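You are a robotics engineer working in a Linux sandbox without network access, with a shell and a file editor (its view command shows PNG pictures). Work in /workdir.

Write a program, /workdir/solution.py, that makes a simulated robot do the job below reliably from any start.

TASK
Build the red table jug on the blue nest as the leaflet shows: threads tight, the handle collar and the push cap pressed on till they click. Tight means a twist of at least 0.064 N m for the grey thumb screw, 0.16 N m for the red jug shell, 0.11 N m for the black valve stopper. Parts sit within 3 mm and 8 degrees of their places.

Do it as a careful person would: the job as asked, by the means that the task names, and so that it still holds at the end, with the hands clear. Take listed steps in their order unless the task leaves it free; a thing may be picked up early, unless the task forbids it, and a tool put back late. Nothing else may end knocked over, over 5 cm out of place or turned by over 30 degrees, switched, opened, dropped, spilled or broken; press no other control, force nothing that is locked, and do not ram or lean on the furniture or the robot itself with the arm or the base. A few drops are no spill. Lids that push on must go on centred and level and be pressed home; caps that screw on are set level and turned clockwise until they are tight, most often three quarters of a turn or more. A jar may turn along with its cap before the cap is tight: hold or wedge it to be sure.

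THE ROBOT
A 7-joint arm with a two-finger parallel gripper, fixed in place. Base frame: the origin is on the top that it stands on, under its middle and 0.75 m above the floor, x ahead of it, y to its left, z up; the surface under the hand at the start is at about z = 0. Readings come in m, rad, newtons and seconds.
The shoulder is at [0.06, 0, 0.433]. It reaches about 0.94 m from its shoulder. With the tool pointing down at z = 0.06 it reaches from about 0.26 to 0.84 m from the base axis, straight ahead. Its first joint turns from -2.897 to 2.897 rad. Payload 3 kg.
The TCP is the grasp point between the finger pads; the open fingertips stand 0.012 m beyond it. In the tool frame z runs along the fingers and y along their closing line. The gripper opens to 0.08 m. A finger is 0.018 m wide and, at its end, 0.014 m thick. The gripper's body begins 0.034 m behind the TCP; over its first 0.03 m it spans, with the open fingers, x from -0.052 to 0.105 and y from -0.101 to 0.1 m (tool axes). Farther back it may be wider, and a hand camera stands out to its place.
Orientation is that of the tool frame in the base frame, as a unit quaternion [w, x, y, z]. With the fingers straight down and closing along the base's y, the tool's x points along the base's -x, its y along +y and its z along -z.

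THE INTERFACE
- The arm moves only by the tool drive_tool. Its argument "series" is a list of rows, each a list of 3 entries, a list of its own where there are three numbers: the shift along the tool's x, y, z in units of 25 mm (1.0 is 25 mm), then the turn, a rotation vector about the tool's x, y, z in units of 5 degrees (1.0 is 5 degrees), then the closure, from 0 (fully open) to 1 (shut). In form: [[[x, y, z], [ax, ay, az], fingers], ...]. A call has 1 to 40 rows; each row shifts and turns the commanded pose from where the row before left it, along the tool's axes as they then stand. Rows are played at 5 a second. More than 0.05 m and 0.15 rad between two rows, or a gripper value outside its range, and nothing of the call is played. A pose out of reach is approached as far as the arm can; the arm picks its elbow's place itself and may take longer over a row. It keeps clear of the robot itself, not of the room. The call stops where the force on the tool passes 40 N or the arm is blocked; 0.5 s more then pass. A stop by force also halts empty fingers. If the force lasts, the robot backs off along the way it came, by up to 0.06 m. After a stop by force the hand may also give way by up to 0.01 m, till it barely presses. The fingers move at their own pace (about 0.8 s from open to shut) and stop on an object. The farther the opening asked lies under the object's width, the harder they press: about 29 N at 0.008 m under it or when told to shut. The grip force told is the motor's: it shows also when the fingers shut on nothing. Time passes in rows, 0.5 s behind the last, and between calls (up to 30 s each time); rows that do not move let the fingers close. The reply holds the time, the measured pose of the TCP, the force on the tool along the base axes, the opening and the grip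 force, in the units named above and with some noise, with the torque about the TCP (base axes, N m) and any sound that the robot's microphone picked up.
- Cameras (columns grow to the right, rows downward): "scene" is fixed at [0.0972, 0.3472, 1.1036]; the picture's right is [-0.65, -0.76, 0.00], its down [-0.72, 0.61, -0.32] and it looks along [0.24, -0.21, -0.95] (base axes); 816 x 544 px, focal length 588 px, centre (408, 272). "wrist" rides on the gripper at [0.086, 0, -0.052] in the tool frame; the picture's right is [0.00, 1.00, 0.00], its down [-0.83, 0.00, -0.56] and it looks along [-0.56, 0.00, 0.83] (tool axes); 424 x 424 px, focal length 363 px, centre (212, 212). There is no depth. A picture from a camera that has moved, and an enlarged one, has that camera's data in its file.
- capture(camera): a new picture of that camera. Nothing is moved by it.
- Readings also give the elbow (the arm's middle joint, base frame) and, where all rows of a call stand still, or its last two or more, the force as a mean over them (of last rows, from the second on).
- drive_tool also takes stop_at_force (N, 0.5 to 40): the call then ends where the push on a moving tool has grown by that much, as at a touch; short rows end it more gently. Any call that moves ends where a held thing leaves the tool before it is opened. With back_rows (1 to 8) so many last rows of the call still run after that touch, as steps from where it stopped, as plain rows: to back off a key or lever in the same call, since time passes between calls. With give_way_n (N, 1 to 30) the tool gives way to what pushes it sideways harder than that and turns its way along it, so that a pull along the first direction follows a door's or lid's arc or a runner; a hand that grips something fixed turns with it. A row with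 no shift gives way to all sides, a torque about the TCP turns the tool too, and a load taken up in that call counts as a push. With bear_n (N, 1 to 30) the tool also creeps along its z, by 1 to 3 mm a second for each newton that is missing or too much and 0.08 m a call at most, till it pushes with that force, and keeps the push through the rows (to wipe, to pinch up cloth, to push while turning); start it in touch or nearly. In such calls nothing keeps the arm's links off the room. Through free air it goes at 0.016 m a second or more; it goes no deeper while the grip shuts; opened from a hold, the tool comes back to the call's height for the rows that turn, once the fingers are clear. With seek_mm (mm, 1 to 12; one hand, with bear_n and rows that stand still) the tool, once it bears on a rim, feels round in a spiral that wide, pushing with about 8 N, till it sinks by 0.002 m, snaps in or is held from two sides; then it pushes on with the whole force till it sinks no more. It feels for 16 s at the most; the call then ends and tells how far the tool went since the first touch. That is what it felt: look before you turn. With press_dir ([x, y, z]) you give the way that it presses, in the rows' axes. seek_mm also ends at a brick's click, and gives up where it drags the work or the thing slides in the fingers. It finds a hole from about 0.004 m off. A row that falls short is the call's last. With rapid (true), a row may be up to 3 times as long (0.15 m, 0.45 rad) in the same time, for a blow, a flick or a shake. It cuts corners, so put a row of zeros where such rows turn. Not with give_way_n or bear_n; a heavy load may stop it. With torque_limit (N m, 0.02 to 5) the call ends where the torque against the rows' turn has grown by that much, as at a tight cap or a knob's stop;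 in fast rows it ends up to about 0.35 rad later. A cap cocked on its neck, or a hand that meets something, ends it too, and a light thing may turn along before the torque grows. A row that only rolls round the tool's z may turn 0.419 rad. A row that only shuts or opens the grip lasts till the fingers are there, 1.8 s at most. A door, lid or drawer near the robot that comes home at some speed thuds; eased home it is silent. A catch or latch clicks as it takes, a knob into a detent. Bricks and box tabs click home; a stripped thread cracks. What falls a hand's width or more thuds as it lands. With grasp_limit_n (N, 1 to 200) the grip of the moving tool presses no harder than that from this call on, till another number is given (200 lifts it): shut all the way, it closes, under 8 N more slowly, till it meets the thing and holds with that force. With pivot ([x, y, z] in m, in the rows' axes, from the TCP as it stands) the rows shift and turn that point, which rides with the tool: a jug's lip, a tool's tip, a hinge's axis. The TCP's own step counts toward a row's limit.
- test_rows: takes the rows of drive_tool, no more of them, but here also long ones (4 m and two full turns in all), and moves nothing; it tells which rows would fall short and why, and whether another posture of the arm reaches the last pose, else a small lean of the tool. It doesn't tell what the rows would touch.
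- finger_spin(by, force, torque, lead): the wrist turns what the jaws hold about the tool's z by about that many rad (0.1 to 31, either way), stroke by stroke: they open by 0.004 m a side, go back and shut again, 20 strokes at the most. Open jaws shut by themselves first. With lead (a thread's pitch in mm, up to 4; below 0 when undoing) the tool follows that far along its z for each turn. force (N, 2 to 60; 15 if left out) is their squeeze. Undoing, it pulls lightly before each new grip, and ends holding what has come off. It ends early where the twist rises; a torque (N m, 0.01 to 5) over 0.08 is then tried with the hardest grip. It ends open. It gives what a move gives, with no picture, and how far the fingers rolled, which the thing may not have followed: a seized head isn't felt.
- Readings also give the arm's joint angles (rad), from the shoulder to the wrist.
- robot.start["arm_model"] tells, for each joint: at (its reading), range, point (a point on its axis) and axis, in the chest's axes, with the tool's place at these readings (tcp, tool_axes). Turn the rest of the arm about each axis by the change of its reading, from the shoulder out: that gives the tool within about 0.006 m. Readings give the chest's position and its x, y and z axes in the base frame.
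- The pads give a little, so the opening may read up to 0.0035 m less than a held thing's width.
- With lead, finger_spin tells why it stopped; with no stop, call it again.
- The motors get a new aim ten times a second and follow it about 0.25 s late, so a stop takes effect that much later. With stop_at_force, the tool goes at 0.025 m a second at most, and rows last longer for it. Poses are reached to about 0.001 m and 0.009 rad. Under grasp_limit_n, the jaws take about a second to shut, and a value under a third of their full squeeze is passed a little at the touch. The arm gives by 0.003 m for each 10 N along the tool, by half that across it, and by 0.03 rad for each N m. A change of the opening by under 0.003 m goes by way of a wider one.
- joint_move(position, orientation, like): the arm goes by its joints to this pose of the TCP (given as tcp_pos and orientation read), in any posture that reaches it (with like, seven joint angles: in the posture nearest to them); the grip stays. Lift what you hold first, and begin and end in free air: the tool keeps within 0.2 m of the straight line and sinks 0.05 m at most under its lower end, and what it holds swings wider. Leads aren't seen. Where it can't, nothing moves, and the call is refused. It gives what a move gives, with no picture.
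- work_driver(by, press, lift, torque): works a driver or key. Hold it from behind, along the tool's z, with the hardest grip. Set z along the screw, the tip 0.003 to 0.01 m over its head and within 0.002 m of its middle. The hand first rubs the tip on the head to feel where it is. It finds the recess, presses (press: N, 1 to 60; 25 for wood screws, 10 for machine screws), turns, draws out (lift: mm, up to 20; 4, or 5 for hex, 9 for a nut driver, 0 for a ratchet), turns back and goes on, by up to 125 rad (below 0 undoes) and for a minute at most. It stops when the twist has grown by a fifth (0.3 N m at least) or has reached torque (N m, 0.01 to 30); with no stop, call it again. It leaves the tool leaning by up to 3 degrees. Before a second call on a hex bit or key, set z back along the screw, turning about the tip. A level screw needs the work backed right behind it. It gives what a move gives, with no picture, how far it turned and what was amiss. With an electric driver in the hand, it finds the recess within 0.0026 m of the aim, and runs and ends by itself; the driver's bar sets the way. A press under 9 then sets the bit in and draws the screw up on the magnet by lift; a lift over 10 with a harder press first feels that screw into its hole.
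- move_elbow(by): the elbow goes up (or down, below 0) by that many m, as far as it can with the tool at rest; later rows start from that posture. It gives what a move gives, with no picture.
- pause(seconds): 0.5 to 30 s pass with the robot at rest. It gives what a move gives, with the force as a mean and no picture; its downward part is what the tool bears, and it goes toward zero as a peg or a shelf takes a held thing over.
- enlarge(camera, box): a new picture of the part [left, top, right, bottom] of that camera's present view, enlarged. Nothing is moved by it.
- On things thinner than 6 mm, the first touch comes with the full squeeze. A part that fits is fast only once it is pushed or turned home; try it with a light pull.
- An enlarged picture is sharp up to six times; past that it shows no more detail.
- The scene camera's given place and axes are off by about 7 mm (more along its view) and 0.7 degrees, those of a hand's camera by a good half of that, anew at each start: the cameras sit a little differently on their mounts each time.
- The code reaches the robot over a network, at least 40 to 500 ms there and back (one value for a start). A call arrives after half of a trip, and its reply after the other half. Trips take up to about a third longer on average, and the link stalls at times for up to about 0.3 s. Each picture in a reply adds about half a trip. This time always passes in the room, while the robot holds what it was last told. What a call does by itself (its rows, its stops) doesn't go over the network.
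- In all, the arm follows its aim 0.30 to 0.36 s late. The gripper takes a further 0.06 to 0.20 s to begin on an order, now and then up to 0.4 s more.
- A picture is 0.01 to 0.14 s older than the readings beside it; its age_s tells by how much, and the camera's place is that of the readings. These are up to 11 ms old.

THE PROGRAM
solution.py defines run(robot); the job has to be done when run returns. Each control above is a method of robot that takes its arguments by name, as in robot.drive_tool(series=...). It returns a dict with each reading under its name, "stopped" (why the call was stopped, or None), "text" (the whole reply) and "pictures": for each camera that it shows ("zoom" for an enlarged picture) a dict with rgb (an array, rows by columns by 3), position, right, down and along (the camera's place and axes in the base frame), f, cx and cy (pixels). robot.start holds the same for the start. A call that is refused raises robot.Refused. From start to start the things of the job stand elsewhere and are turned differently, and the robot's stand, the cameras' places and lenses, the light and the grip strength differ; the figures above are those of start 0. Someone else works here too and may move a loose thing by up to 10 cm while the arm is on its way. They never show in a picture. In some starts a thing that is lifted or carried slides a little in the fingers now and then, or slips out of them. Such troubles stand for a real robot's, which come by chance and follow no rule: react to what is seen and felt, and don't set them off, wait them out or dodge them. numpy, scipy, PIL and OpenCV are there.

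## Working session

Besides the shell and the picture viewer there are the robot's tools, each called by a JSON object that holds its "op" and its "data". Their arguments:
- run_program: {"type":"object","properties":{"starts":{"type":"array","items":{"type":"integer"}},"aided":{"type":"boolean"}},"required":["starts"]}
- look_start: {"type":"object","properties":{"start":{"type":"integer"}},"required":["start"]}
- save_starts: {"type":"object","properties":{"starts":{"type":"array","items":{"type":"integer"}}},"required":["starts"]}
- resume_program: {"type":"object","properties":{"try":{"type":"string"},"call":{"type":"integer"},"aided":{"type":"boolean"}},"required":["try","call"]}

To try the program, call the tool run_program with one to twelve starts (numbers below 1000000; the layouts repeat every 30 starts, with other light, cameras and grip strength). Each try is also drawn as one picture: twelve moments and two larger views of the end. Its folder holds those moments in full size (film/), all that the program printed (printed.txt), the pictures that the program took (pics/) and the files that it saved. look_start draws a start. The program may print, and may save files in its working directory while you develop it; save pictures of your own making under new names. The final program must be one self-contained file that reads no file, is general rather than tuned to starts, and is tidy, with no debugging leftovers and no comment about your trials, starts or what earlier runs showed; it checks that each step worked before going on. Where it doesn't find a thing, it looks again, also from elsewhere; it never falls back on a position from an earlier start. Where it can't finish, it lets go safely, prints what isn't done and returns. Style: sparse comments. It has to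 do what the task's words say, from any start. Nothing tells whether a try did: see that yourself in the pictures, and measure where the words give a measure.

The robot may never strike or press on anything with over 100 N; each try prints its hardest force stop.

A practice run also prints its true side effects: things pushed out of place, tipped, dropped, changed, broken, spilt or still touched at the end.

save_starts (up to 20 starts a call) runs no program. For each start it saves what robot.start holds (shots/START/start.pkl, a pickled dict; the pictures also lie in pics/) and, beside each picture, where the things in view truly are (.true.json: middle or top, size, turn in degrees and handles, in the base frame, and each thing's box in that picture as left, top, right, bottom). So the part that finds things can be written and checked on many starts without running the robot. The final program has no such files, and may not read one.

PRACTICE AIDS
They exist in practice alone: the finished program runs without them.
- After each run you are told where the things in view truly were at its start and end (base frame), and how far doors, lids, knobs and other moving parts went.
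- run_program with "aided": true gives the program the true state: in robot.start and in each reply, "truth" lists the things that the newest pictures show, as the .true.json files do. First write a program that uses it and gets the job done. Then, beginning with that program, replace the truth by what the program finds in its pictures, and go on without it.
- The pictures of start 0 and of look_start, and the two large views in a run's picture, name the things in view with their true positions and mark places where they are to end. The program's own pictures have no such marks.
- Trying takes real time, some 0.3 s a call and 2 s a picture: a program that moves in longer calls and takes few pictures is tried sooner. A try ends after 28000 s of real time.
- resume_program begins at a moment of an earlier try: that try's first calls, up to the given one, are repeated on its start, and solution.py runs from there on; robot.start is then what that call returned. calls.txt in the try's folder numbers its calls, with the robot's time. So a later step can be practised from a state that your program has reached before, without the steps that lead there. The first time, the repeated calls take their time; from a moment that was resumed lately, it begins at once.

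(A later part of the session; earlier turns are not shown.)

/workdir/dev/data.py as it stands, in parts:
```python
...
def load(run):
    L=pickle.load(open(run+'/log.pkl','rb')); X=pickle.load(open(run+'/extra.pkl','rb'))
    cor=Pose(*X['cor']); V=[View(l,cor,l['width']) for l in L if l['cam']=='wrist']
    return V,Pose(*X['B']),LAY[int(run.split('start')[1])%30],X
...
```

```bash
cd /workdir; cat src/i_grasp.py src/j_hands.py; cat solution.py
```

```text
# ---------------------------------------------------------------- choosing a hold

@dataclass
class Hold:
    """The tool's pose in a part's frame, the spot that is pinched, its width and the room left beside it."""
    tool: Pose
    spot: np.ndarray
    width: float
    gap: float = 6 * MM

    @property
    def opening(self):
        return min(self.width + 2 * self.gap, 0.08)


@cache
def pinch_table(part):
    """Every way to pinch the part: tool axes, TCP, spot, width and cost."""
    turns = np.array([pointing(yaw, lean) for yaw in np.arange(36) * TAU / 36 for lean in np.arange(-16, 16) * TAU / 32])
    rows = []
    for frame, width, depth, cost in part.pinches:
        for aside, beyond, extra in ((0, depth, 0), (5 * MM, 9 * MM, 0.25), (-5 * MM, 9 * MM, 0.25), (0, 8.9 * MM, 0.15)):
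            axes = frame.R @ turns
            rows.append((axes, frame.p - axes @ [aside, 0, beyond], np.tile(frame.p, (len(turns), 1)),
                         np.full(len(turns), width), np.full(len(turns), cost + extra)))
    return joined(rows)


def slant_of(axes):
    return np.arccos(np.clip(-axes[..., 2, 2], -1, 1))


def crowding(clearance):
    """The cost of passing things this closely."""
    return np.interp(clearance, np.array([1.5, 3, 6, 14]) * MM, (1.5, 0.7, 0.3, 0)) if clearance > 1.5 * MM else np.inf


class Planner:
    BACK = 50 * MM

    def __init__(self, mover):
        self.mover, self.room = mover, mover.room
        self.extremes = hand(0.06)[spatial.ConvexHull(hand(0.06)).vertices]

    def picks(self, part, pose, end, steepest, skip=()):
        """Holds that the hand can take, the best first, of those that leave it no more slanted than that at the end."""
        axes, points, spots, widths, costs = pinch_table(part)
        slants, last = slant_of(pose.R @ axes), slant_of(end.R @ axes)
        lowest = (pose @ points)[:, 2] + ((pose.R @ axes)[:, 2] @ self.extremes.T).min(1)
        costs = costs + 0.6 * slants + 0.8 * last + 1.5 * np.abs((pose.R @ axes)[:, 2, 1])
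        costs[(slants > 1.35) | (last > steepest) | (lowest < self.room.floor + MM)] = np.inf
        waiting = []
        for i in np.argsort(costs)[:min(np.isfinite(costs).sum(), 2500)]:
            while waiting and waiting[0][0] <= costs[i]:
                yield heapq.heappop(waiting)[-1]
            tool = Pose(points[i], axes[i])
            for gap, extra in ((6 * MM, 0), (3 * MM, 0.35)):
                hold = Hold(tool, spots[i], widths[i], gap)
                way = spread([tool.backed(share * self.BACK) for share in (0, 0.3, 0.6, 1)], hand(hold.opening))
                if part.shape.distance(way[:3]).min() > 1.6 * MM:
                    cost = costs[i] + extra + crowding(self.room.distance(pose @ way, (part, *skip)).min())
                    if cost < np.inf:
                        heapq.heappush(waiting, (cost, i, gap, hold))
        while waiting:
            yield heapq.heappop(waiting)[-1]

    def reach(self, tool):
        """Joint angles for the pose from which the hand advances to this one."""
        joints = self.mover.posture(tool)
        return None if joints is None else self.mover.onward(tool.backed(self.BACK), joints)

    def landing(self, part, hold, targets):
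        """The best of the targets for a part held so, and the joint angles there; or None."""
        opened, options = hand(hold.width + 7 * MM), []
        for i, target in enumerate(targets):
            tool = target @ hold.tool
            way = spread([tool.raised(2.5 * MM), tool.raised(20 * MM), tool.backed(15 * MM), tool.backed(40 * MM)], opened)
            clearance = self.room.clearance(way, (part,))
            cost = crowding(clearance[0]) + crowding(clearance[1:].min())
            joints = self.mover.posture(tool) if cost < np.inf else None
            if joints is not None:
                cost += self.mover.kinematics.strain(joints) + 0.02 * np.abs(joints - self.mover.arm.joints).sum()
                options.append((cost, i, target, joints))
        return min(options)[2:] if options else None

    def plan(self, part, pose, targets, steepest, skip=()):
        """A hold that serves both to pick the part up and to set it down at one of the targets, or None."""
        tried = 0
        for hold in self.picks(part, pose, targets[0], steepest, skip):
            if self.reach(pose @ hold.tool) is not None:
                if self.landing(part, hold, targets):
                    return hold
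                tried += 1
                if tried > 80:
                    break
        return None


def turned(pose, count):
    """The pose at so many headings."""
    return [Pose(pose.p, yawed(k * TAU / count) @ pose.R) for k in range(count)]
# ---------------------------------------------------------------- picking, placing, turning

class Gone(Trouble):
    """A part isn't where it was."""


def nudges(step, rings):
    yield np.zeros(3)
    for ring in range(1, rings + 1):
        for k in np.arange(6 * ring) * 5 % (6 * ring):
            yield ring * step * spoke(np.array(k * TAU / (6 * ring)))


class Hands:
    def __init__(self, eyes):
        self.eyes, self.mover, self.arm, self.room = eyes, eyes.mover, eyes.arm, eyes.mover.room
        self.planner = Planner(self.mover)
        self.part = self.hold = None

    def sight(self, part, pose, views, play):
        """Takes one more picture of the part, and fits it to all of them."""
        views.append(self.eyes.shoot(pose @ part.shape.middle, max(3 * part.shape.span, 0.08)))
        return refit(views, part.shape, pose, play, screens=self.room.near(pose.p, part))

    def pick(self, part, hold):
        arm, mover, views = self.arm, self.mover, []
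        pose = first = self.room.pose(part)
        joints = self.planner.reach(pose @ hold.tool)
        arm.open_to(hold.opening)
        mover.travel((pose @ hold.tool).backed(Planner.BACK), joints)
        loose = 0.003 if first.tilt < 0.02 else 0.03
        spin = 0.03 if part in (FOOT, COLLAR) or first.tilt > 0.02 else 0
        for play, back in ((4 * MM, 22 * MM), (1.5 * MM, 3 * MM)):
            pose, score = self.sight(part, pose, views, [play, play, MM, loose, loose, spin])
            log('sight', part.name, (pose.p - first.p) / MM, pose.p / MM, round(score, 2))  #D
            if score < 0.35 or np.linalg.norm(pose.p - first.p) > 5 * MM:
                raise Gone(f"the {part.name} has moved")
            if arm.glide((pose @ hold.tool).backed(back), stop_at_force=7)["stopped"]:
                raise Gone(f"the fingers met something at the {part.name}")
        arm.settle(pose @ hold.tool)
        arm.grip()
        self.part, self.hold = part, replace(hold, tool=pose.inverse() @ arm.pose)
        self.hold.tool.p += self.hold.tool.R[:, 1] * (self.hold.tool.R[:, 1] @ (hold.spot - self.hold.tool.p))
        del self.room.things[part]
        self.feel()
        self.review()  #D
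        mover.slide(arm.pose.raised(20 * MM), 0.012)
        self.review()

    def feel(self):
        if not -4.5 * MM < self.arm.width - self.hold.width < 2 * MM:
            raise Gone(f"the {self.part.name} isn't in the fingers")

    def review(self):
        """Looks how the part sits between the fingers."""
        self.feel()
        arm, part, view = self.arm, self.part, self.eyes.shoot()
        pose = arm.pose @ self.hold.tool.inverse()
        frame = Pose(pose @ self.hold.spot, arm.pose.R)
        found, score = refit([view], part.shape, pose, [1.5 * MM, 0.5 * MM, MM, 0.003, 0.02, 0.003], frame)
        change = frame.inverse() @ found @ pose.inverse() @ frame  #D
        log('held', part.name, change.p / MM, np.degrees(turn_of(change.R)), round(score, 2), arm.width)  #D
        self.mover.load = self.hold.tool.inverse() @ part.shape.skin

    @property
    def carried(self):
        return self.arm.pose @ self.hold.tool.inverse()

    def bring(self, targets, height):
        """Carries the part to this height over the best of the targets, and returns that one."""
        landing = self.planner.landing(self.part, self.hold, targets)
        if landing is None:
            raise NoWay(f"no room to set the {self.part.name} down")
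        target, joints = landing
        over = (target @ self.hold.tool).raised(height + 12 * MM)
        self.mover.travel(over, self.mover.onward(over, joints))
        self.review()
        self.arm.settle((target @ self.hold.tool).raised(height))
        return target

    def lower(self, by, step=1.2 * MM, force=4):
        """Goes down till the part touches; tells whether it did."""
        return bool(self.arm.glide(self.arm.pose.raised(-by), step=step, stop_at_force=force)["stopped"])

    def release(self):
        arm, part = self.arm, self.part
        self.room.things[part] = part.shape, self.carried
        arm.open_to(self.hold.width + 7 * MM)
        self.part, self.mover.load = None, np.zeros((0, 3))
        self.mover.slide(arm.pose.backed(35 * MM), 0.015)
import sys; sys.path.insert(0,'/workdir/dev')
from asm import *
import jug
def inspect(h,part,pose,views=None):
    e=h.eyes; a=h.arm; top=pose@(UP*part.top); V=[]
    y=heading(-a.pose.R[:,0]); d=1.8 if a.joints[6]>-0.8 else -1.8
    for k in (0,1):
        e.aim(top,0.15,y+k*d,0.1,skip=list(STEPS)); V.append(e.shoot(top,max(.08,3*part.shape.solids[0].radius)))
    P,s=refit(V,part.shape,pose,[3*MM,3*MM,3*MM,.05,.05,.05*(part in(FOOT,COLLAR))],Pose(top),h.room.near(top,part))
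    print('inspect',part.name,P.p/MM,'top',(P@(UP*part.top))/MM,'tilt',np.degrees(P.tilt).round(2),'yaw',np.degrees(heading(P.R[:,0])).round(1),round(s,2)); truth(a,part.name.split()[-1])
    h.room.things[part]=(part.shape,P); return P
def screw(h,part,push,lim,goal):
    a=h.arm; m=h.mover; P=h.room.pose(part); az=heading(P.p)
    G=Pose(P.p+UP*(part.spot+part.depth),pointing(az+2.6)); m.travel(G.raised(.02),a.kinematics.solve(G.raised(.02))); a.glide(G); a.settle(G); print(a.joints)
    base=np.mean([a.rest()['torque'][2] for _ in range(3)]); tot=0
    for k in range(6):
        a.grip(); y=heading(-a.pose.R[:,0]); q=a.joints[6]
        a.drive([a.row()]*2+[a.row(spin=(0,0,.25))]*17,bear_n=push,torque_limit=lim); tot+=(y-heading(-a.pose.R[:,0])+.3)%TAU-.3; say(a,f'stroke {tot:.2f}')
        if a.reply['stopped']:
            for j in range(14):
                t=np.mean([a.rest()['torque'][2] for _ in range(2)])-base; print('   static',round(t,3),a.force,a.pose.p[2].round(4),heading(-a.pose.R[:,0]).round(3))
                if abs(t)>goal or a.joints[6]>1.95: break
                a.drive([a.row(spin=(0,0,.06))])
            if abs(t)>goal: break
        a.open_to(part.width+7*MM); back=(y-heading(-a.pose.R[:,0])+.3)%TAU-.3; a.drive([a.row(spin=(0,0,-back/12))]*12); G=Pose([*P.p[:2],a.pose.p[2]],G.R); a.settle(G)
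    a.open_to(part.width+7*MM); a.glide(a.pose.raised(.035))
def run(robot):
    robot=Spy(robot)
    try: go(robot)
    finally: robot.save()
def go(robot):
    a=Arm(robot); room=Room(); m=Mover(a,room); e=Eyes(m); s=Survey(e); h=Hands(e)
    T=layout(robot.start['truth'])
    T.update({t['name'].split()[-1]:t for t in robot.start['truth']})
    a.bias=a.pose.p-(e.lens.given@MOUNT.inverse()).p; a.note(robot.start)
    robot.tag='nest'; s.find_nest(); s.circle_nest(); N=s.nest.p
    y=heading(s.nest.R[:,0]); by=-135 if abs(wrap(y-np.pi/4,np.pi/2))<.3 else -180 if N[1]<0 else -90
    by=y+np.pi/2*round((np.radians(by)-y)/(np.pi/2)); room.things.update(true_room(T,N,by).things); room.floor=0
    V=[]
    for k in (0,1,2):
        e.aim(N+UP*.012,0.22,heading(N)+1.7*k-1,(.3,-.1,.3)[k],skip=('nest',)); V.append(e.shoot())
    nest,e.correction,sc=calibrate(V+s.views,s.nest,e.correction); print('cal2',nest.p,e.correction.p,sc); N=nest.p*[1,1,0]
    for part,under in STEPS.items():
        robot.tag=part.name; print('=====',part.name,a.reply['time'])
        c=N if under is None else room.pose(under)@(UP*under.top)
        seat=Pose([c[0],c[1],part.seat],yawed(by)); targets=turned(seat,{FOOT:4,COLLAR:1}.get(part,12))
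        for k in range(3):
            t0=time.process_time(); hold=h.planner.plan(part,room.pose(part),targets,0.9); print('plan s',round(time.process_time()-t0,1),slant_of(hold.tool.R).round(2),hold.gap)
            try: h.pick(part,hold); break
            except Gone as g:
                print(g); a.open_to(hold.opening); a.glide(a.pose.backed(.05)); a.rest(2); nm=part.name.split()[-1]; room.things[part]=(part.shape,true_pose(find(a,nm) or find(a,nm,'scene')))
        target=h.bring(targets,part.entry+4*MM)
        hit=h.lower(10*MM); print('entry',hit,h.carried.p/MM,a.force)
        if not hit:
            hit=h.lower(part.entry+4*MM,3*MM if part is SHELL else 1.5*MM); print('down',hit,h.carried.p/MM,a.force)
        if part in (COLLAR,CAP):
            for f in (6,12,20,30): bear(a,f,8); print('   ',h.carried.p/MM)
        else: bear(a,5,5); print('   ',h.carried.p/MM)
        h.release(); P=inspect(h,part,room.pose(part))
        if part in TWISTS:
            screw(h,part,{SCREW:4,SHELL:10,STOPPER:6}[part],TWISTS[part],TWISTS[part]*1.6+.02); inspect(h,part,P.raised(-.004))
```

```bash
cd /workdir; cat dev/asm.py dev/ex.py dev/data.py dev/mont.py dev/draw.py; cat /tmp/a.py; ls runs; df -h /workdir | tail -1; nproc; free -m
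```

```text
from ex import *
import json
def setup(robot,start):
    S=pickle.load(open(f'/workdir/shots/{start}/start.pkl','rb'))
    for k in ('arm_model',): robot.start.setdefault(k,S[k])
    if 'tcp_pos' not in robot.start: robot.start.update({k:v for k,v in robot.pause(seconds=0.5).items()})
    a=Arm(robot); a.scene=S['pictures']['scene']
    if a.reply['grasp_force']>1: a.closure=1.0
    else: a.closure=1-a.width/0.08
    T={t['name'].split()[-1]:t for t in json.load(open(f'/workdir/shots/{start}/pics/000_scene.true.json'))['things']}
    return a,T
def tell(a,tag):
    say(a,tag); print('   ',a.reply['text'].split('\n')[0][:400])
def pick(a,P,yaw,z,w,force=200,up=0.25,lean=0):
    G=Pose([P[0],P[1],z*MM],pointing(yaw,lean))
    if a.pose.p[2]<up-0.01: a.glide(a.pose.raised(up-a.pose.p[2]))
    jump(a,Pose([P[0],P[1],up],G.R)); a.open_to(w*MM)
    a.glide(G.raised(0.01)); a.settle(G); a.grip(force); say(a,'grip')
    a.glide(G.raised(up-G.p[2]))
def over(a,N,yaw,z,up=0.25,lean=0):
    G=Pose([N[0],N[1],z*MM],pointing(yaw,lean))
    jump(a,Pose([N[0],N[1],up],G.R)); a.glide(G); a.settle(G); return G
def touch(a,d,f=4,step=0.002):
    a.glide(a.pose.raised(-d*MM),step=step,stop_at_force=f); tell(a,'touch')
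def truth(a,*names):
    r=a.robot.capture(camera='scene')
    for t in r['truth']:
        if t['name'].split()[-1] in names: print('   truth',{k:v for k,v in t.items() if k!='box'})
def spin(a,**k):
    a.note(a.robot.finger_spin(**k)); a.closure=1-a.width/0.08; say(a,f'spin {k}')
def ramp(a,name,d=0.04,n=20,lim=0.9):
    a.grip(); say(a,'regrip'); tot=0
    for k in range(n):
        a.drive([a.row(spin=(0,0,d))]); tot+=d
        r=a.reply; t=[r['torque'][2],a.rest()['torque'][2]]
        print(f'{tot:.2f} z={a.pose.p[2]*1000:.1f} yaw={heading(-a.pose.R[:,0]):.3f} Tz={t} F={a.force}',r['stopped'],r.get('sound',''),[k for k in r if 'sound' in k or 'hear' in k])
        if k%4==3: truth(a,name)
        if abs(np.mean(t))>lim or a.joints[6]>2.0: break
def curve(a,name,lead,w,d=0.3,n=60,lim=0.4,back=4.4):
    tot=0
    for k in range(n):
        if a.joints[6]>1.2:
            a.open_to(w*MM); a.drive([a.row(spin=(0,0,-back/11))]*11); a.grip(); print('regrip',a.joints)
        a.drive([a.row((0,0,lead*MM*d/TAU),(0,0,d))]); tot+=d
        r=a.reply; r2=a.rest(); t=[r['torque'][2],r2['torque'][2]]
        s=''
        if k%3==2:
            for x in a.robot.capture(camera='scene')['truth']:
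                if x['name'].split()[-1]==name: s=f"{x['yaw']} {x['tilt']} {x['foot_top_z']}"
        print(f'{tot:.2f} z={a.pose.p[2]*1000:.1f} Tz={t} F={np.round(a.force,1)}',r['stopped'] or '',r.get('sound',''),s)
        if abs(np.mean(t))>lim: break
def say(a,tag):
    r=a.reply
    print(f"{tag}: t={r['time']} p={np.round(a.pose.p*1000,1)} F={np.round(a.force,1)} T={r['torque']} w={a.width*1000:.1f} stop={(r['stopped'] or '')[:60]}",{k:v for k,v in r.items() if k not in ('time','tcp_pos','orientation','wrist_force','mean force','torque','grip_width','grasp_force','stopped','text','joint angles','elbow','chest position','chest axes','pictures','truth','stops so far',"joints allow a turn about the tool's z of") and not k.startswith('stopped')})
tell=say
def truth(a,*names):
    r=a.robot.capture(camera='wrist'); r2=a.robot.capture(camera='scene')
    for n in names:
        for t in r['truth']+r2['truth']:
            if t['name'].split()[-1]==n: print('   truth',n,t['centre'],t['yaw'],t['tilt'],t['foot_top_z']); break
def bear(a,f,n=3,**k):
    a.drive([a.row()]*n,bear_n=f,**k); say(a,f'bear{f}')
def leave(a,w,up=0.08):
    a.open_to(w*MM); a.glide(a.pose.raised(up))
def find(a,name,cam='wrist'):
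    for t in a.robot.capture(camera=cam)['truth']:
        if t['name'].split()[-1]==name: return t
def fetch(a,T,name,yaw,z,w,force=200,up=0.25,hover=0.06,off=(0,0)):
    t=T[name]
    if a.pose.p[2]<up-0.01: a.glide(a.pose.raised(up-a.pose.p[2]))
    for k in range(3):
        P=np.array(t['centre'])[:2]+off; G=Pose([P[0],P[1],z*MM],pointing(yaw))
        jump(a,Pose([P[0],P[1],up],G.R)); a.open_to(w*MM); a.glide(G.raised(hover))
        t2=find(a,name) or find(a,name,'scene')
        if np.hypot(*(np.array(t2['centre'])[:2]+off-P))<0.002: break
        print('moved',name,t2['centre']); t=t2; a.glide(a.pose.raised(up-a.pose.p[2]))
    a.glide(G.raised(0.005)); a.settle(G); a.grip(force); say(a,'grip '+name)
    a.glide(G.raised(up-G.p[2]))
BY={p.name.split()[-1]:p for p in STEPS}
def true_pose(t):
    n=t['name'].split()[-1]; y=np.radians(t['yaw']); c=np.array(t['centre'],float)
    if n=='collar': return Pose([c[0],c[1],t['foot_top_z'][1]-0.038]+0.0155*spoke(y),yawed(y))
    return Pose([c[0],c[1],t['foot_top_z'][0]],yawed(y))
def true_room(T,N,by):
    room=Room(); B=Pose(N,yawed(by))
    room.things['nest']=(NEST,B); room.things['post']=(POST,B@Pose([.27,.175,0]))
    room.things['walls']=(Shape(Block((-700,443,0),(1000,500,1000)),Block((-700,-400,0),(-572,500,1000))),B)
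    L=T['leaflet']; LP=Pose([*L['centre'][:2],0],yawed(np.radians(L['yaw'])))
    room.things['leaflet']=(Shape(*[Block((-210,-96+152*k/8,0),(210,96,265*(k+1)/8)) for k in range(8)]),LP)
    for n,p in BY.items():
        if n in T: room.things[p]=(p.shape,true_pose(T[n]))
    return room
def plan_grasp(m,part,pose,opening):
    C=[(abs(l)*0.02,Pose([0,0,part.grip],pointing(y,l))) for l in (0,.2,-.2,.4,-.4,.6,-.6) for y in np.arange(36)*TAU/36]
    H=hand(opening); out=[]
    for c,g in C:
        G=pose@g; cl=m.room.distance(spread([G,G.backed(.03),G.backed(.06)],H),skip=(part,)).min()
        out.append((min(cl,.015)-c,cl,g))
    for s,cl,g in sorted(out,key=lambda x:-x[0]):
        if m.posture(pose@g) is not None and m.posture((pose@g).backed(.06)) is not None: print('grasp',part.name,cl,heading(-g.R[:,0]),np.pi-g.tilt); return g
def get(m,name,w):
    a=m.arm; part=BY[name]
    for k in range(3):
        pose=m.room.things[part][1]; g=plan_grasp(m,part,pose,w*MM); G=pose@g
        a.open_to(w*MM); m.travel(G.backed(0.06)); t=find(a,name); P=true_pose(t); m.room.things[part]=(part.shape,P)
        if P.gap(pose)[0]<0.002: break
        print('moved'); a.rest(2); m.room.things[part]=(part.shape,true_pose(find(a,name) or find(a,name,'scene')))
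    a.glide(G.backed(.005)); a.settle(G); a.grip(); say(a,'grip '+name)
    g=pose.inverse()@a.pose; del m.room.things[part]; m.load=g.inverse()@part.shape.skin
    a.glide(a.pose.raised(0.03)); return g
def bring(m,name,g,N,yaw,up=6):
    part=BY[name]; a=m.arm
    P=Pose(N+UP*(part.seat+part.entry+up*MM),yawed(yaw if name in('foot','collar') else yaw-heading(-g.R[:,0]))); G=P@g
    m.travel(G.raised(.01)); a.glide(G); a.settle(G); say(a,'over '+name); return G
def done(m,name,N,w,yaw=0):
    part=BY[name]; m.load=np.zeros((0,3)); leave(m.arm,w); m.room.things[part]=(part.shape,Pose(N+UP*part.seat,yawed(yaw))); truth(m.arm,name)
    snap(m.arm,name+' on',P=N+UP*(part.seat+part.shape.high[2]-0.01),size=0.11)

def layout(truth):
    D=pickle.load(open('/workdir/dev/layouts.pkl','rb'))
    return max(D.values(),key=lambda T:sum(np.allclose(T.get(t['name'].split()[-1],{'centre':9})['centre'],t['centre'],atol=.004) for t in truth))
import sys,pickle,time; sys.path.insert(0,'/workdir/dev')
from jug import *
from lib0 import proj,back
np.set_printoptions(precision=3,suppress=True,linewidth=170)
LOG=[]
def snap(a,tag,cam='wrist',P=None,size=None,box=None):
    robot=a.robot
    if P is not None:
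        if cam=='scene': pic=robot.start['pictures']['scene'] if 'scene' in robot.start['pictures'] else a.scene
        else:
            C=a.pose@MOUNT; pic=dict(position=C.p,right=C.R[:,0],down=C.R[:,1],along=C.R[:,2],f=362.8,cx=212,cy=212)
        u,v=proj(pic,P); h=pic['f']*size/2/((P-pic['position'])@pic['along'])
        box=[u-h,v-h,u+h,v+h]
    r=robot.capture(camera=cam) if box is None else robot.enlarge(camera=cam,box=[float(b) for b in box])
    pic=r['pictures'][cam if box is None else 'zoom']; pic.update(tag=tag,tcp=a.pose.p.copy(),R=a.pose.R.copy(),truth=r.get('truth'))
    LOG.append(pic); pickle.dump(LOG,open('log.pkl','wb')); return pic
def jump(a,G):
    q=a.kinematics.solve(G)
    if q is None: print('no ik',G.p); return False
    try: a.jump(G,q)
    except a.robot.Refused as e: print('refused',e); return False
    return True
def viewpose(P,yaw,lean,d):
    R=pointing(yaw,lean); return Pose(np.array(P)-R@(MOUNT@[0,0,d]),R)
def say(a,tag):
    r=a.reply
    print(f"{tag}: t={r['time']} p={a.pose.p*1000} F={a.force} T={r['torque']} w={a.width*1000:.1f} g={r['grasp_force']} stop={r['stopped']}",{k:v for k,v in r.items() if k not in ('time','tcp_pos','orientation','wrist_force','mean force','torque','grip_width','grasp_force','stopped','text','joint angles','elbow','chest position','chest axes','pictures','truth',"joints allow a turn about the tool's z of")})
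class Spy:
    """Logs every picture a program takes."""
    def __init__(s,robot): s.r=robot; s.log=[]; s.tag=''; s.t0=time.time(); s.last=robot.start
    def __getattr__(s,n):
        v=getattr(s.r,n)
        if n in('capture','enlarge'):
            def f(**k):
                r=v(**k)
                for c,p in r['pictures'].items(): s.log.append(dict(p,tag=s.tag,cam=k['camera'],truth=r.get('truth'),time=s.last['time'],width=s.last['grip_width'],tcp=s.last['tcp_pos'],quat=s.last['orientation'],q=s.last['joint angles']))
                return r
            return f
        if n in('drive_tool','joint_move','pause','finger_spin'):
            def f(**k): s.last=v(**k); return s.last
            return f
        return v
    def save(s,**k): pickle.dump(s.log,open('log.pkl','wb')); pickle.dump(dict(k,start=s.r.start),open('extra.pkl','wb')); print('real s',time.time()-s.t0,'sim',s.last['time'])
from asm import *
import glob
LAY=pickle.load(open('/workdir/dev/layouts.pkl','rb'))
def load(run):
    L=pickle.load(open(run+'/log.pkl','rb')); X=pickle.load(open(run+'/extra.pkl','rb'))
    cor=Pose(*X['cor']); V=[View(l,cor,l['width']) for l in L if l['cam']=='wrist']
    return V,Pose(*X['B']),LAY[int(run.split('start')[1])%30],X
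RUNS=sorted(r.rsplit('/',1)[0] for r in glob.glob('/workdir/runs/019*/log.pkl'))
import sys,pickle,numpy as np,cv2
def mont(ims,out,cols=4,labels=None,size=None):
    if size: ims=[cv2.resize(im,(size,int(size*im.shape[0]/im.shape[1])),interpolation=cv2.INTER_AREA if size<im.shape[1] else cv2.INTER_CUBIC) for im in ims]
    h=max(i.shape[0] for i in ims); w=max(i.shape[1] for i in ims); rows=(len(ims)+cols-1)//cols
    S=np.zeros((rows*h,cols*w,3),np.uint8)
    for k,im in enumerate(ims):
        im=np.ascontiguousarray(im).copy()
        if labels: cv2.putText(im,str(labels[k]),(3,14),0,0.45,(255,255,0),1)
        S[k//cols*h:k//cols*h+im.shape[0],k%cols*w:k%cols*w+im.shape[1]]=im
    cv2.imwrite(out,S[...,::-1])
if __name__=='__main__':
    L=pickle.load(open(sys.argv[1]+'/log.pkl','rb')); sl=eval('np.s_['+sys.argv[2]+']'); idx=np.arange(len(L))[sl]
    mont([L[i]['rgb'] for i in idx],'view/m.png',int(sys.argv[3]) if len(sys.argv)>3 else 4,[f"{i} {L[i].get('tag','')}" for i in idx],int(sys.argv[4]) if len(sys.argv)>4 else None)
import numpy as np,cv2
def overlay(view,shape,pose,camera=None,k=2,gam=1.0,col=(0,255,255)):
    camera=camera or view.camera
    im=cv2.resize((255*(view.rgb/255)**gam).astype(np.uint8),None,fx=k,fy=k,interpolation=cv2.INTER_CUBIC)
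    pts,_=shape.edges(pose.inverse()@camera.p)
    for u,v in (view.project(pose@pts,camera)+0.5)*k-0.5:
        if abs(u)<1e4 and abs(v)<1e4: cv2.circle(im,(int(round(u*8)),int(round(v*8))),7,col,-1,cv2.LINE_AA,3)
    return im
import sys; sys.path.insert(0,'/workdir/dev')
from data import *
for r in RUNS[:int(sys.argv[1])]:
    V,B,T,X=load(r); bal=np.median([v.balance for v in V],0)
    for v in V: v.balance[:2]=bal[:2]
    places=[B@[x,y,0] for x in np.arange(-.5,.55,.12) for y in np.arange(-.28,.4,.12)]
    t0=time.time(); out=[]
    for n,p in BY.items():
        if n=='collar': continue
        C=candidates(V,p,[np.eye(3)],places,.06); R=[]
        for c in C[:4]:
            W=[v for v in V if v.shows(v.project(c@p.shape.middle))]
            s,P=(matches(W,p,[c],.01) or [(0,c)])[0]
            P,e=refit(W[:8],p.shape,P,[.004,.004,.0005,0,0,0]); R.append((s+e,s,e,np.linalg.norm((P.p-T[n]['centre'])[:2])*1000))
        good=[x for x in R if x[3]<4]; bad=[x for x in R if x[3]>=15]
        g=max(good) if good else (0,0,0,99); b=max(bad) if bad else (0,0,0,0)
        out.append(f"{n[:4]} {g[1]*100:.0f}+{g[2]*100:.0f}/{b[1]*100:.0f}+{b[2]*100:.0f}"+('!!' if g[0]<b[0]+.15 else ''))
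    print(r[-2:],round(time.time()-t0),' '.join(out),flush=True)
003_start9
004_start9
005_start0
006_start0
007_start0
008_start4
009_start0
010_start0
011_start0
012_start0
013_start0
014_start0
015_start0
016_start0
017_start0
018_start0
019_start1
019_start11
019_start22
019_start23
019_start26
019_start28
019_start3
019_start5
019_start6
019_start7
019_start8
019_start9
020_start12
020_start2
021_start0
021_start11
/dev/vda        252G  2.2G   79G   3% /
2
               total        used        free      shared  buff/cache   available
Mem:            3984         255        3832          13          41        3729
Swap:              0           0           0
```

View /workdir/view/leaf.png

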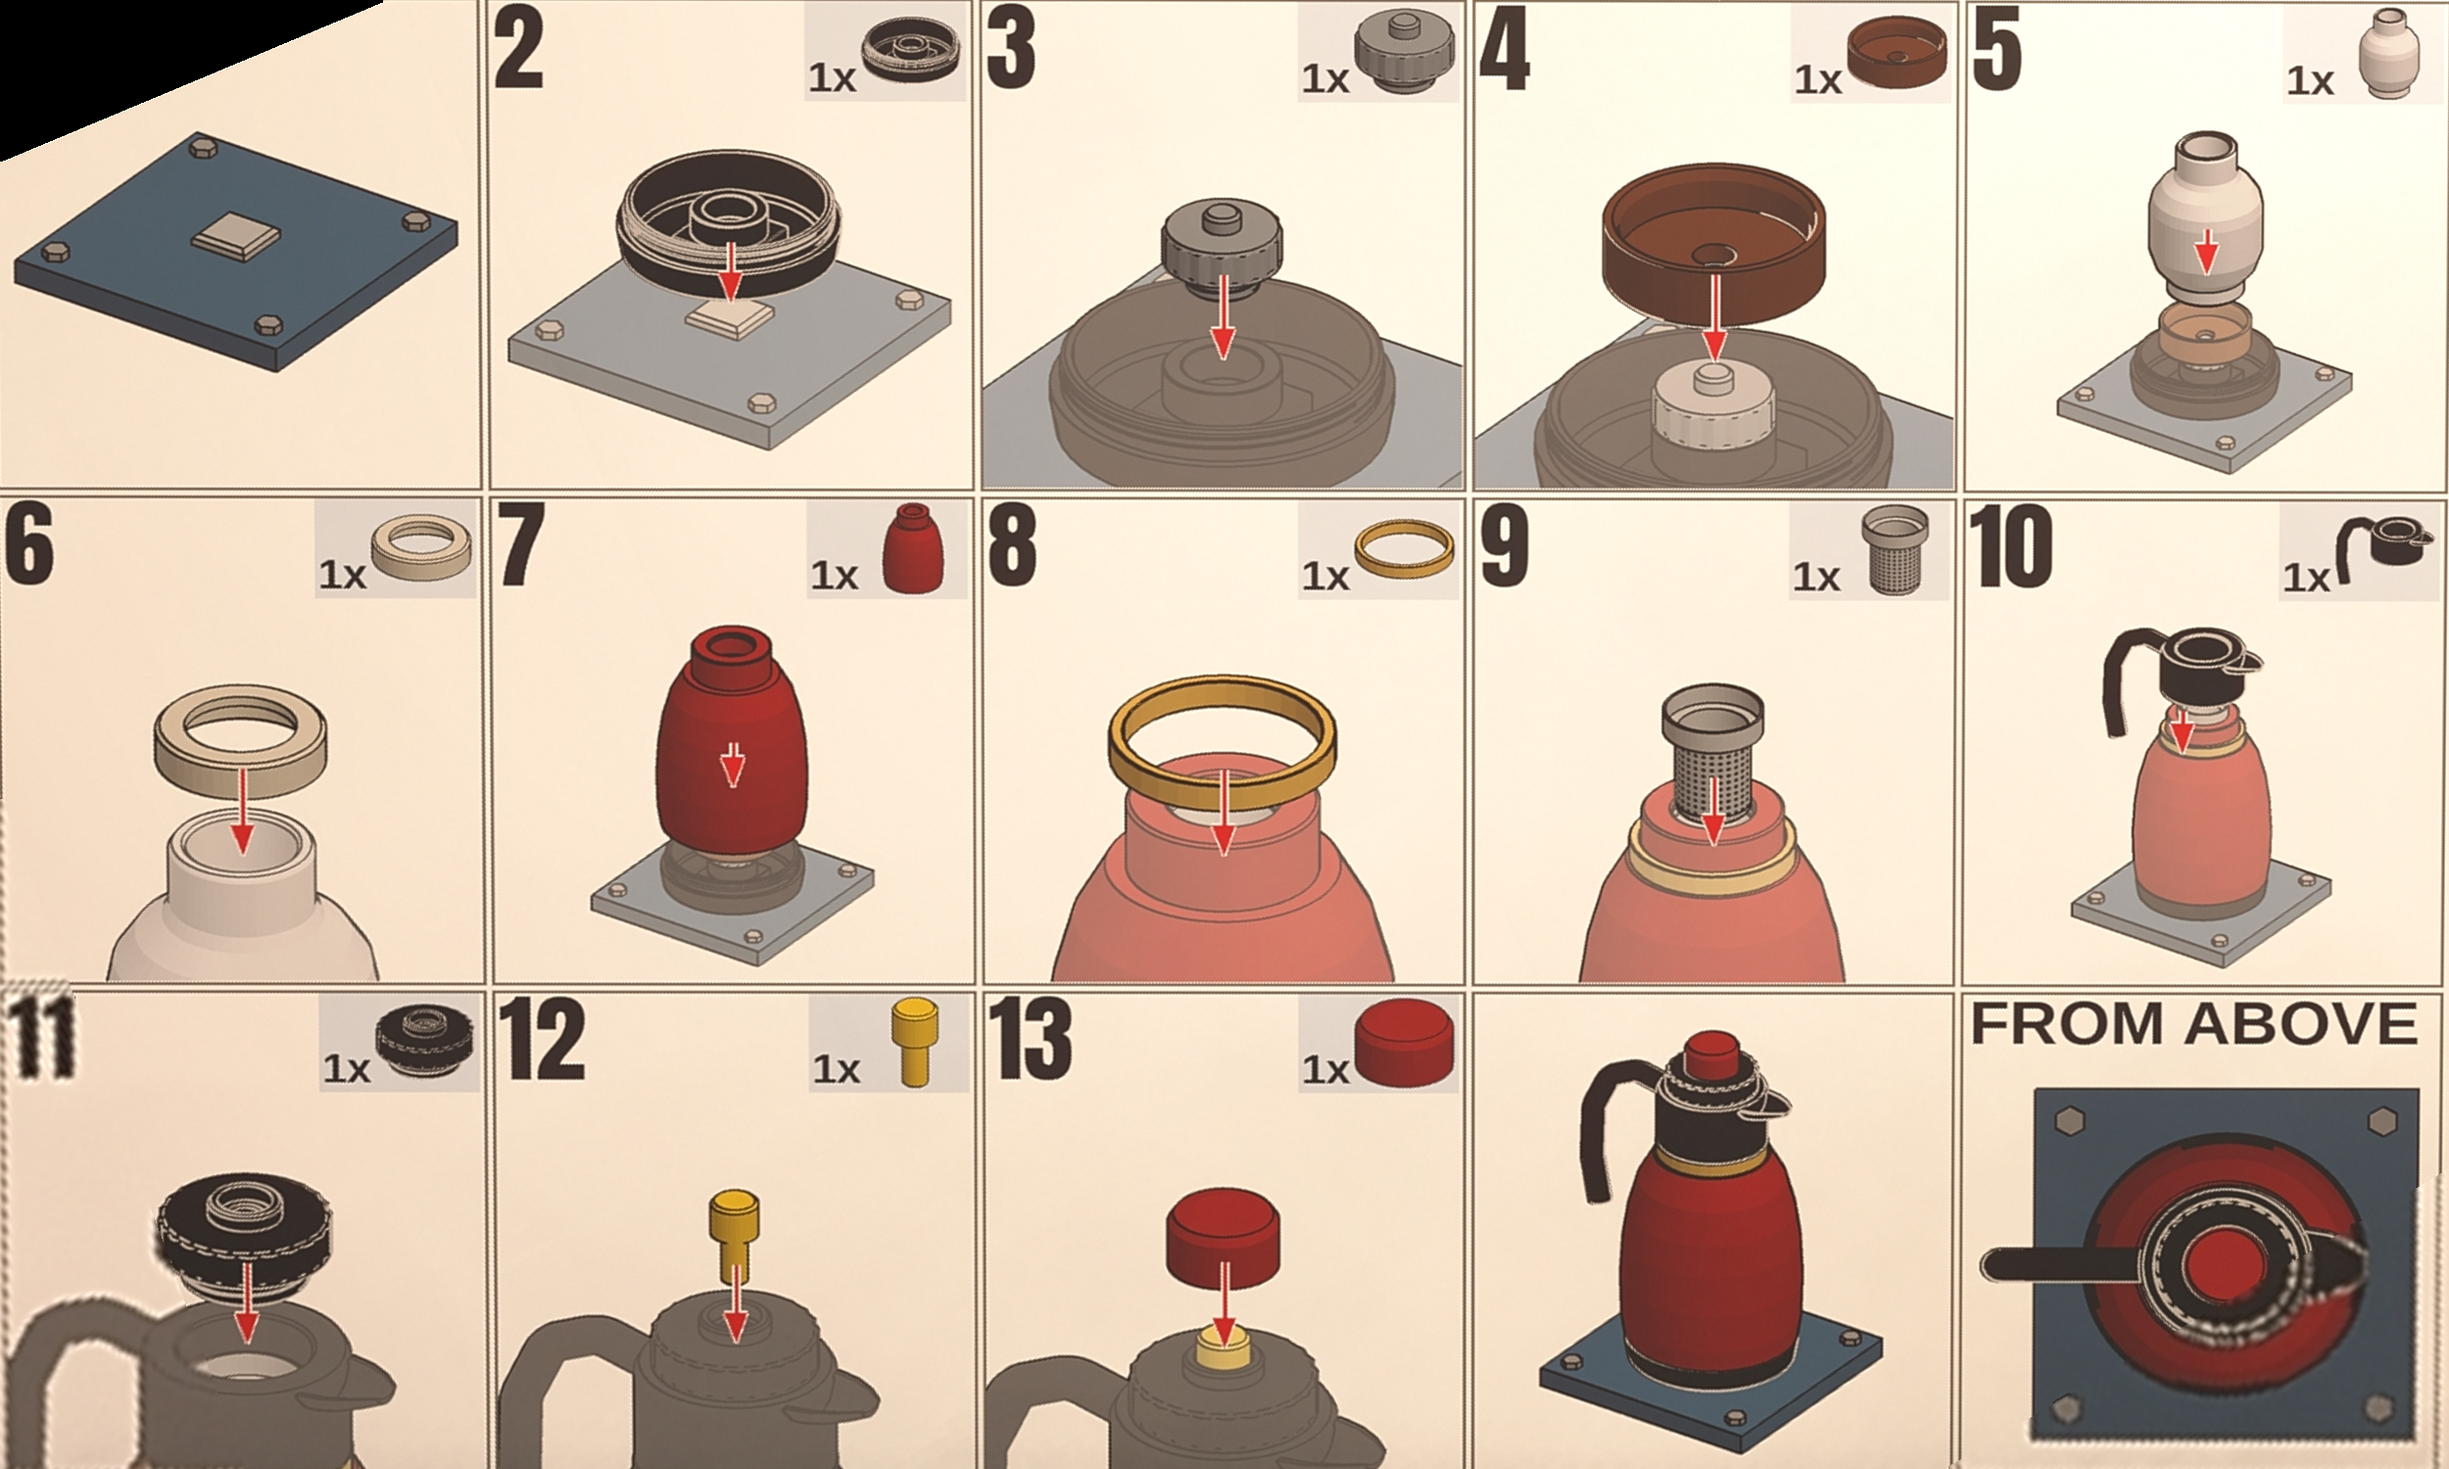

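View /workdir/start0/pics/000_scene.png

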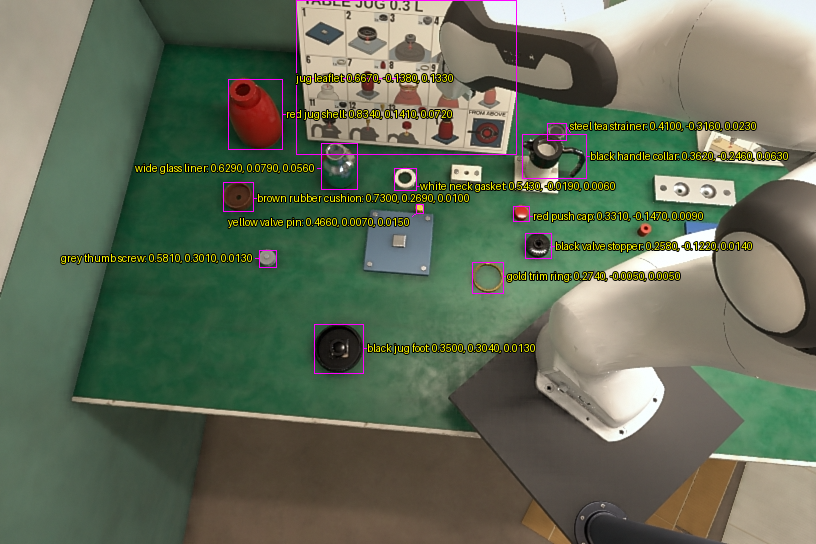

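```bash
cd /workdir; python3 dev/mont.py runs/019_start7 ':' 6 330; python3 - <<'P'
import pickle
D=pickle.load(open('dev/layouts.pkl','rb'))
import collections
print(collections.Counter(t['name'] for T in D.values() for t in T.values()))
print(D[7]['collar'], D[7]['leaflet'])
P
cat runs/019_start7/solution.py; ls runs/019_start7; cat /tmp/bash_jobs.1000/18baabfd4c5b/stdout | tail -12
```

```text
Counter({'black jug foot': 30, 'brown rubber cushion': 30, 'wide glass liner': 30, 'white neck gasket': 30, 'gold trim ring': 30, 'steel tea strainer': 30, 'yellow valve pin': 30, 'grey thumb screw': 30, 'red jug shell': 30, 'black handle collar': 30, 'black valve stopper': 30, 'red push cap': 30, 'jug leaflet': 23, 'red buffer': 16, 'silver core plate': 14})
{'name': 'black handle collar', 'centre': [0.32, 0.261, 0.037], 'size': [0.132, 0.059, 0.112], 'yaw': 22.0, 'tilt': 108, 'foot_top_z': [-0.032, 0.107]} {'name': 'jug leaflet', 'centre': [0.589, 0.34, 0.133], 'size': [0.42, 0.193, 0.265], 'yaw': -90.0, 'tilt': 0, 'foot_top_z': [0.0, 0.265], 'box': [0, 95, 424, 424]}
import sys; sys.path.insert(0,'/workdir/dev')
from ex import *
def run(robot):
    robot=Spy(robot)
    a=Arm(robot); room=Room(); m=Mover(a,room); e=Eyes(m); s=Survey(e)
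    robot.tag='find'; s.find_nest(); robot.tag='circle'; s.circle_nest(); N=s.nest.p
    y=heading(s.nest.R[:,0]); by=-135 if abs(wrap(y-np.pi/4,np.pi/2))<.3 else -180 if N[1]<0 else -90
    B=Pose(N,yawed(y+np.pi/2*round((np.radians(by)-y)/(np.pi/2))))
    room.things['walls']=(Shape(Block((-700,443,0),(1000,500,1000)),Block((-700,-400,0),(-572,500,1000))),B)
    robot.tag='grid'
    for i,yy in enumerate((.25,0.02,-.21)):
        for x in (-.4,-.2,0,.2,.4)[::1 if i%2 else -1]:
            P=B@[x,yy,0]
            if np.linalg.norm(P)>.2 and e.aim(P,0.44,None,0.6): e.shoot(); print(x,yy,a.reply['time'],a.joints,np.pi-a.pose.tilt)
    robot.save(B=(B.p,B.R),cor=(e.correction.p,e.correction.R))
calls.txt
extra.pkl
film
film.png
log.pkl
pics
printed.txt
solution.py
134
t1 73 foot 87+55/37+10 scre 79+62/56+25 cush 82+62/0+0 line 62+58/48+23 gask 71+69/23+28 shel 66+69/16+13 ring 73+75/19+16 stra 74+58/49+21 stop 77+67/32+40 pin 70+65/33+52 cap 76+70/31+36
11 63 foot 84+53/35+16 scre 78+59/64+26 cush 82+66/0+0 line 63+55/55+18 gask 73+66/29+24 shel 75+59/29+11 ring 77+71/25+48 stra 74+57/46+21 stop 66+63/33+37 pin 71+55/31+21 cap 68+59/33+14
23 59 foot 73+55/44+23 scre 80+70/41+41 cush 76+62/0+0 line 64+58/51+19 gask 69+72/28+25 shel 70+67/32+13 ring 77+71/17+47 stra 0+0/51+25!! stop 60+66/35+23 pin 86+71/32+36 cap 69+73/27+40
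26 65 foot 83+53/49+27 scre 82+63/64+24 cush 65+49/0+0 line 65+59/43+31 gask 70+73/22+31 shel 74+48/19+19 ring 72+76/15+43 stra 68+65/50+20 stop 72+68/36+38 pin 83+73/34+37 cap 0+0/26+39!!
28 61 foot 84+51/48+26 scre 78+63/65+24 cush 79+63/0+0 line 58+51/52+18 gask 71+64/24+26 shel 65+67/16+10 ring 80+70/23+50 stra 76+61/48+22 stop 69+64/40+34 pin 85+70/34+28 cap 75+70/23+38
t3 65 foot 86+54/39+24 scre 80+64/62+24 cush 80+59/0+0 line 0+0/56+18!! gask 44+59/39+26 shel 66+64/32+12 ring 72+69/20+49 stra 69+56/52+24 stop 69+66/40+33 pin 81+69/30+30 cap 61+53/21+38
t5 56 foot 82+56/34+24 scre 81+71/61+24 cush 81+71/0+0 line 60+60/51+15 gask 65+71/26+23 shel 64+47/0+0 ring 70+75/20+48 stra 61+43/51+22 stop 72+68/36+38 pin 82+71/34+31 cap 73+73/30+33
t6 49 foot 79+57/36+25 scre 80+71/65+27 cush 63+78/18+20 line 61+61/49+26 gask 71+75/29+25 shel 64+66/0+0 ring 61+68/17+77 stra 67+63/48+22 stop 77+70/38+41 pin 84+72/40+39 cap 56+62/23+44
t7 72 foot 82+41/38+21 scre 87+62/68+23 cush 82+53/0+0 line 55+49/49+20 gask 76+45/29+35 shel 0+0/47+15!! ring 76+53/28+43 stra 82+48/43+29 stop 59+41/41+30 pin 73+56/31+24 cap 59+52/26+31
t8 60 foot 78+58/33+24 scre 83+73/63+25 cush 83+75/0+0 line 0+0/49+18!! gask 75+73/35+43 shel 72+71/0+0 ring 83+79/27+48 stra 70+67/55+38 stop 62+49/36+42 pin 87+77/46+27 cap 76+75/38+16
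t9 84 foot 0+0/46+27!! scre 0+0/62+26!! cush 75+54/0+0 line 0+0/41+26!! gask 67+64/21+25 shel 0+0/20+17!! ring 72+68/25+47 stra 64+65/51+20 stop 58+53/31+38 pin 55+55/22+44 cap 75+74/32+15
```

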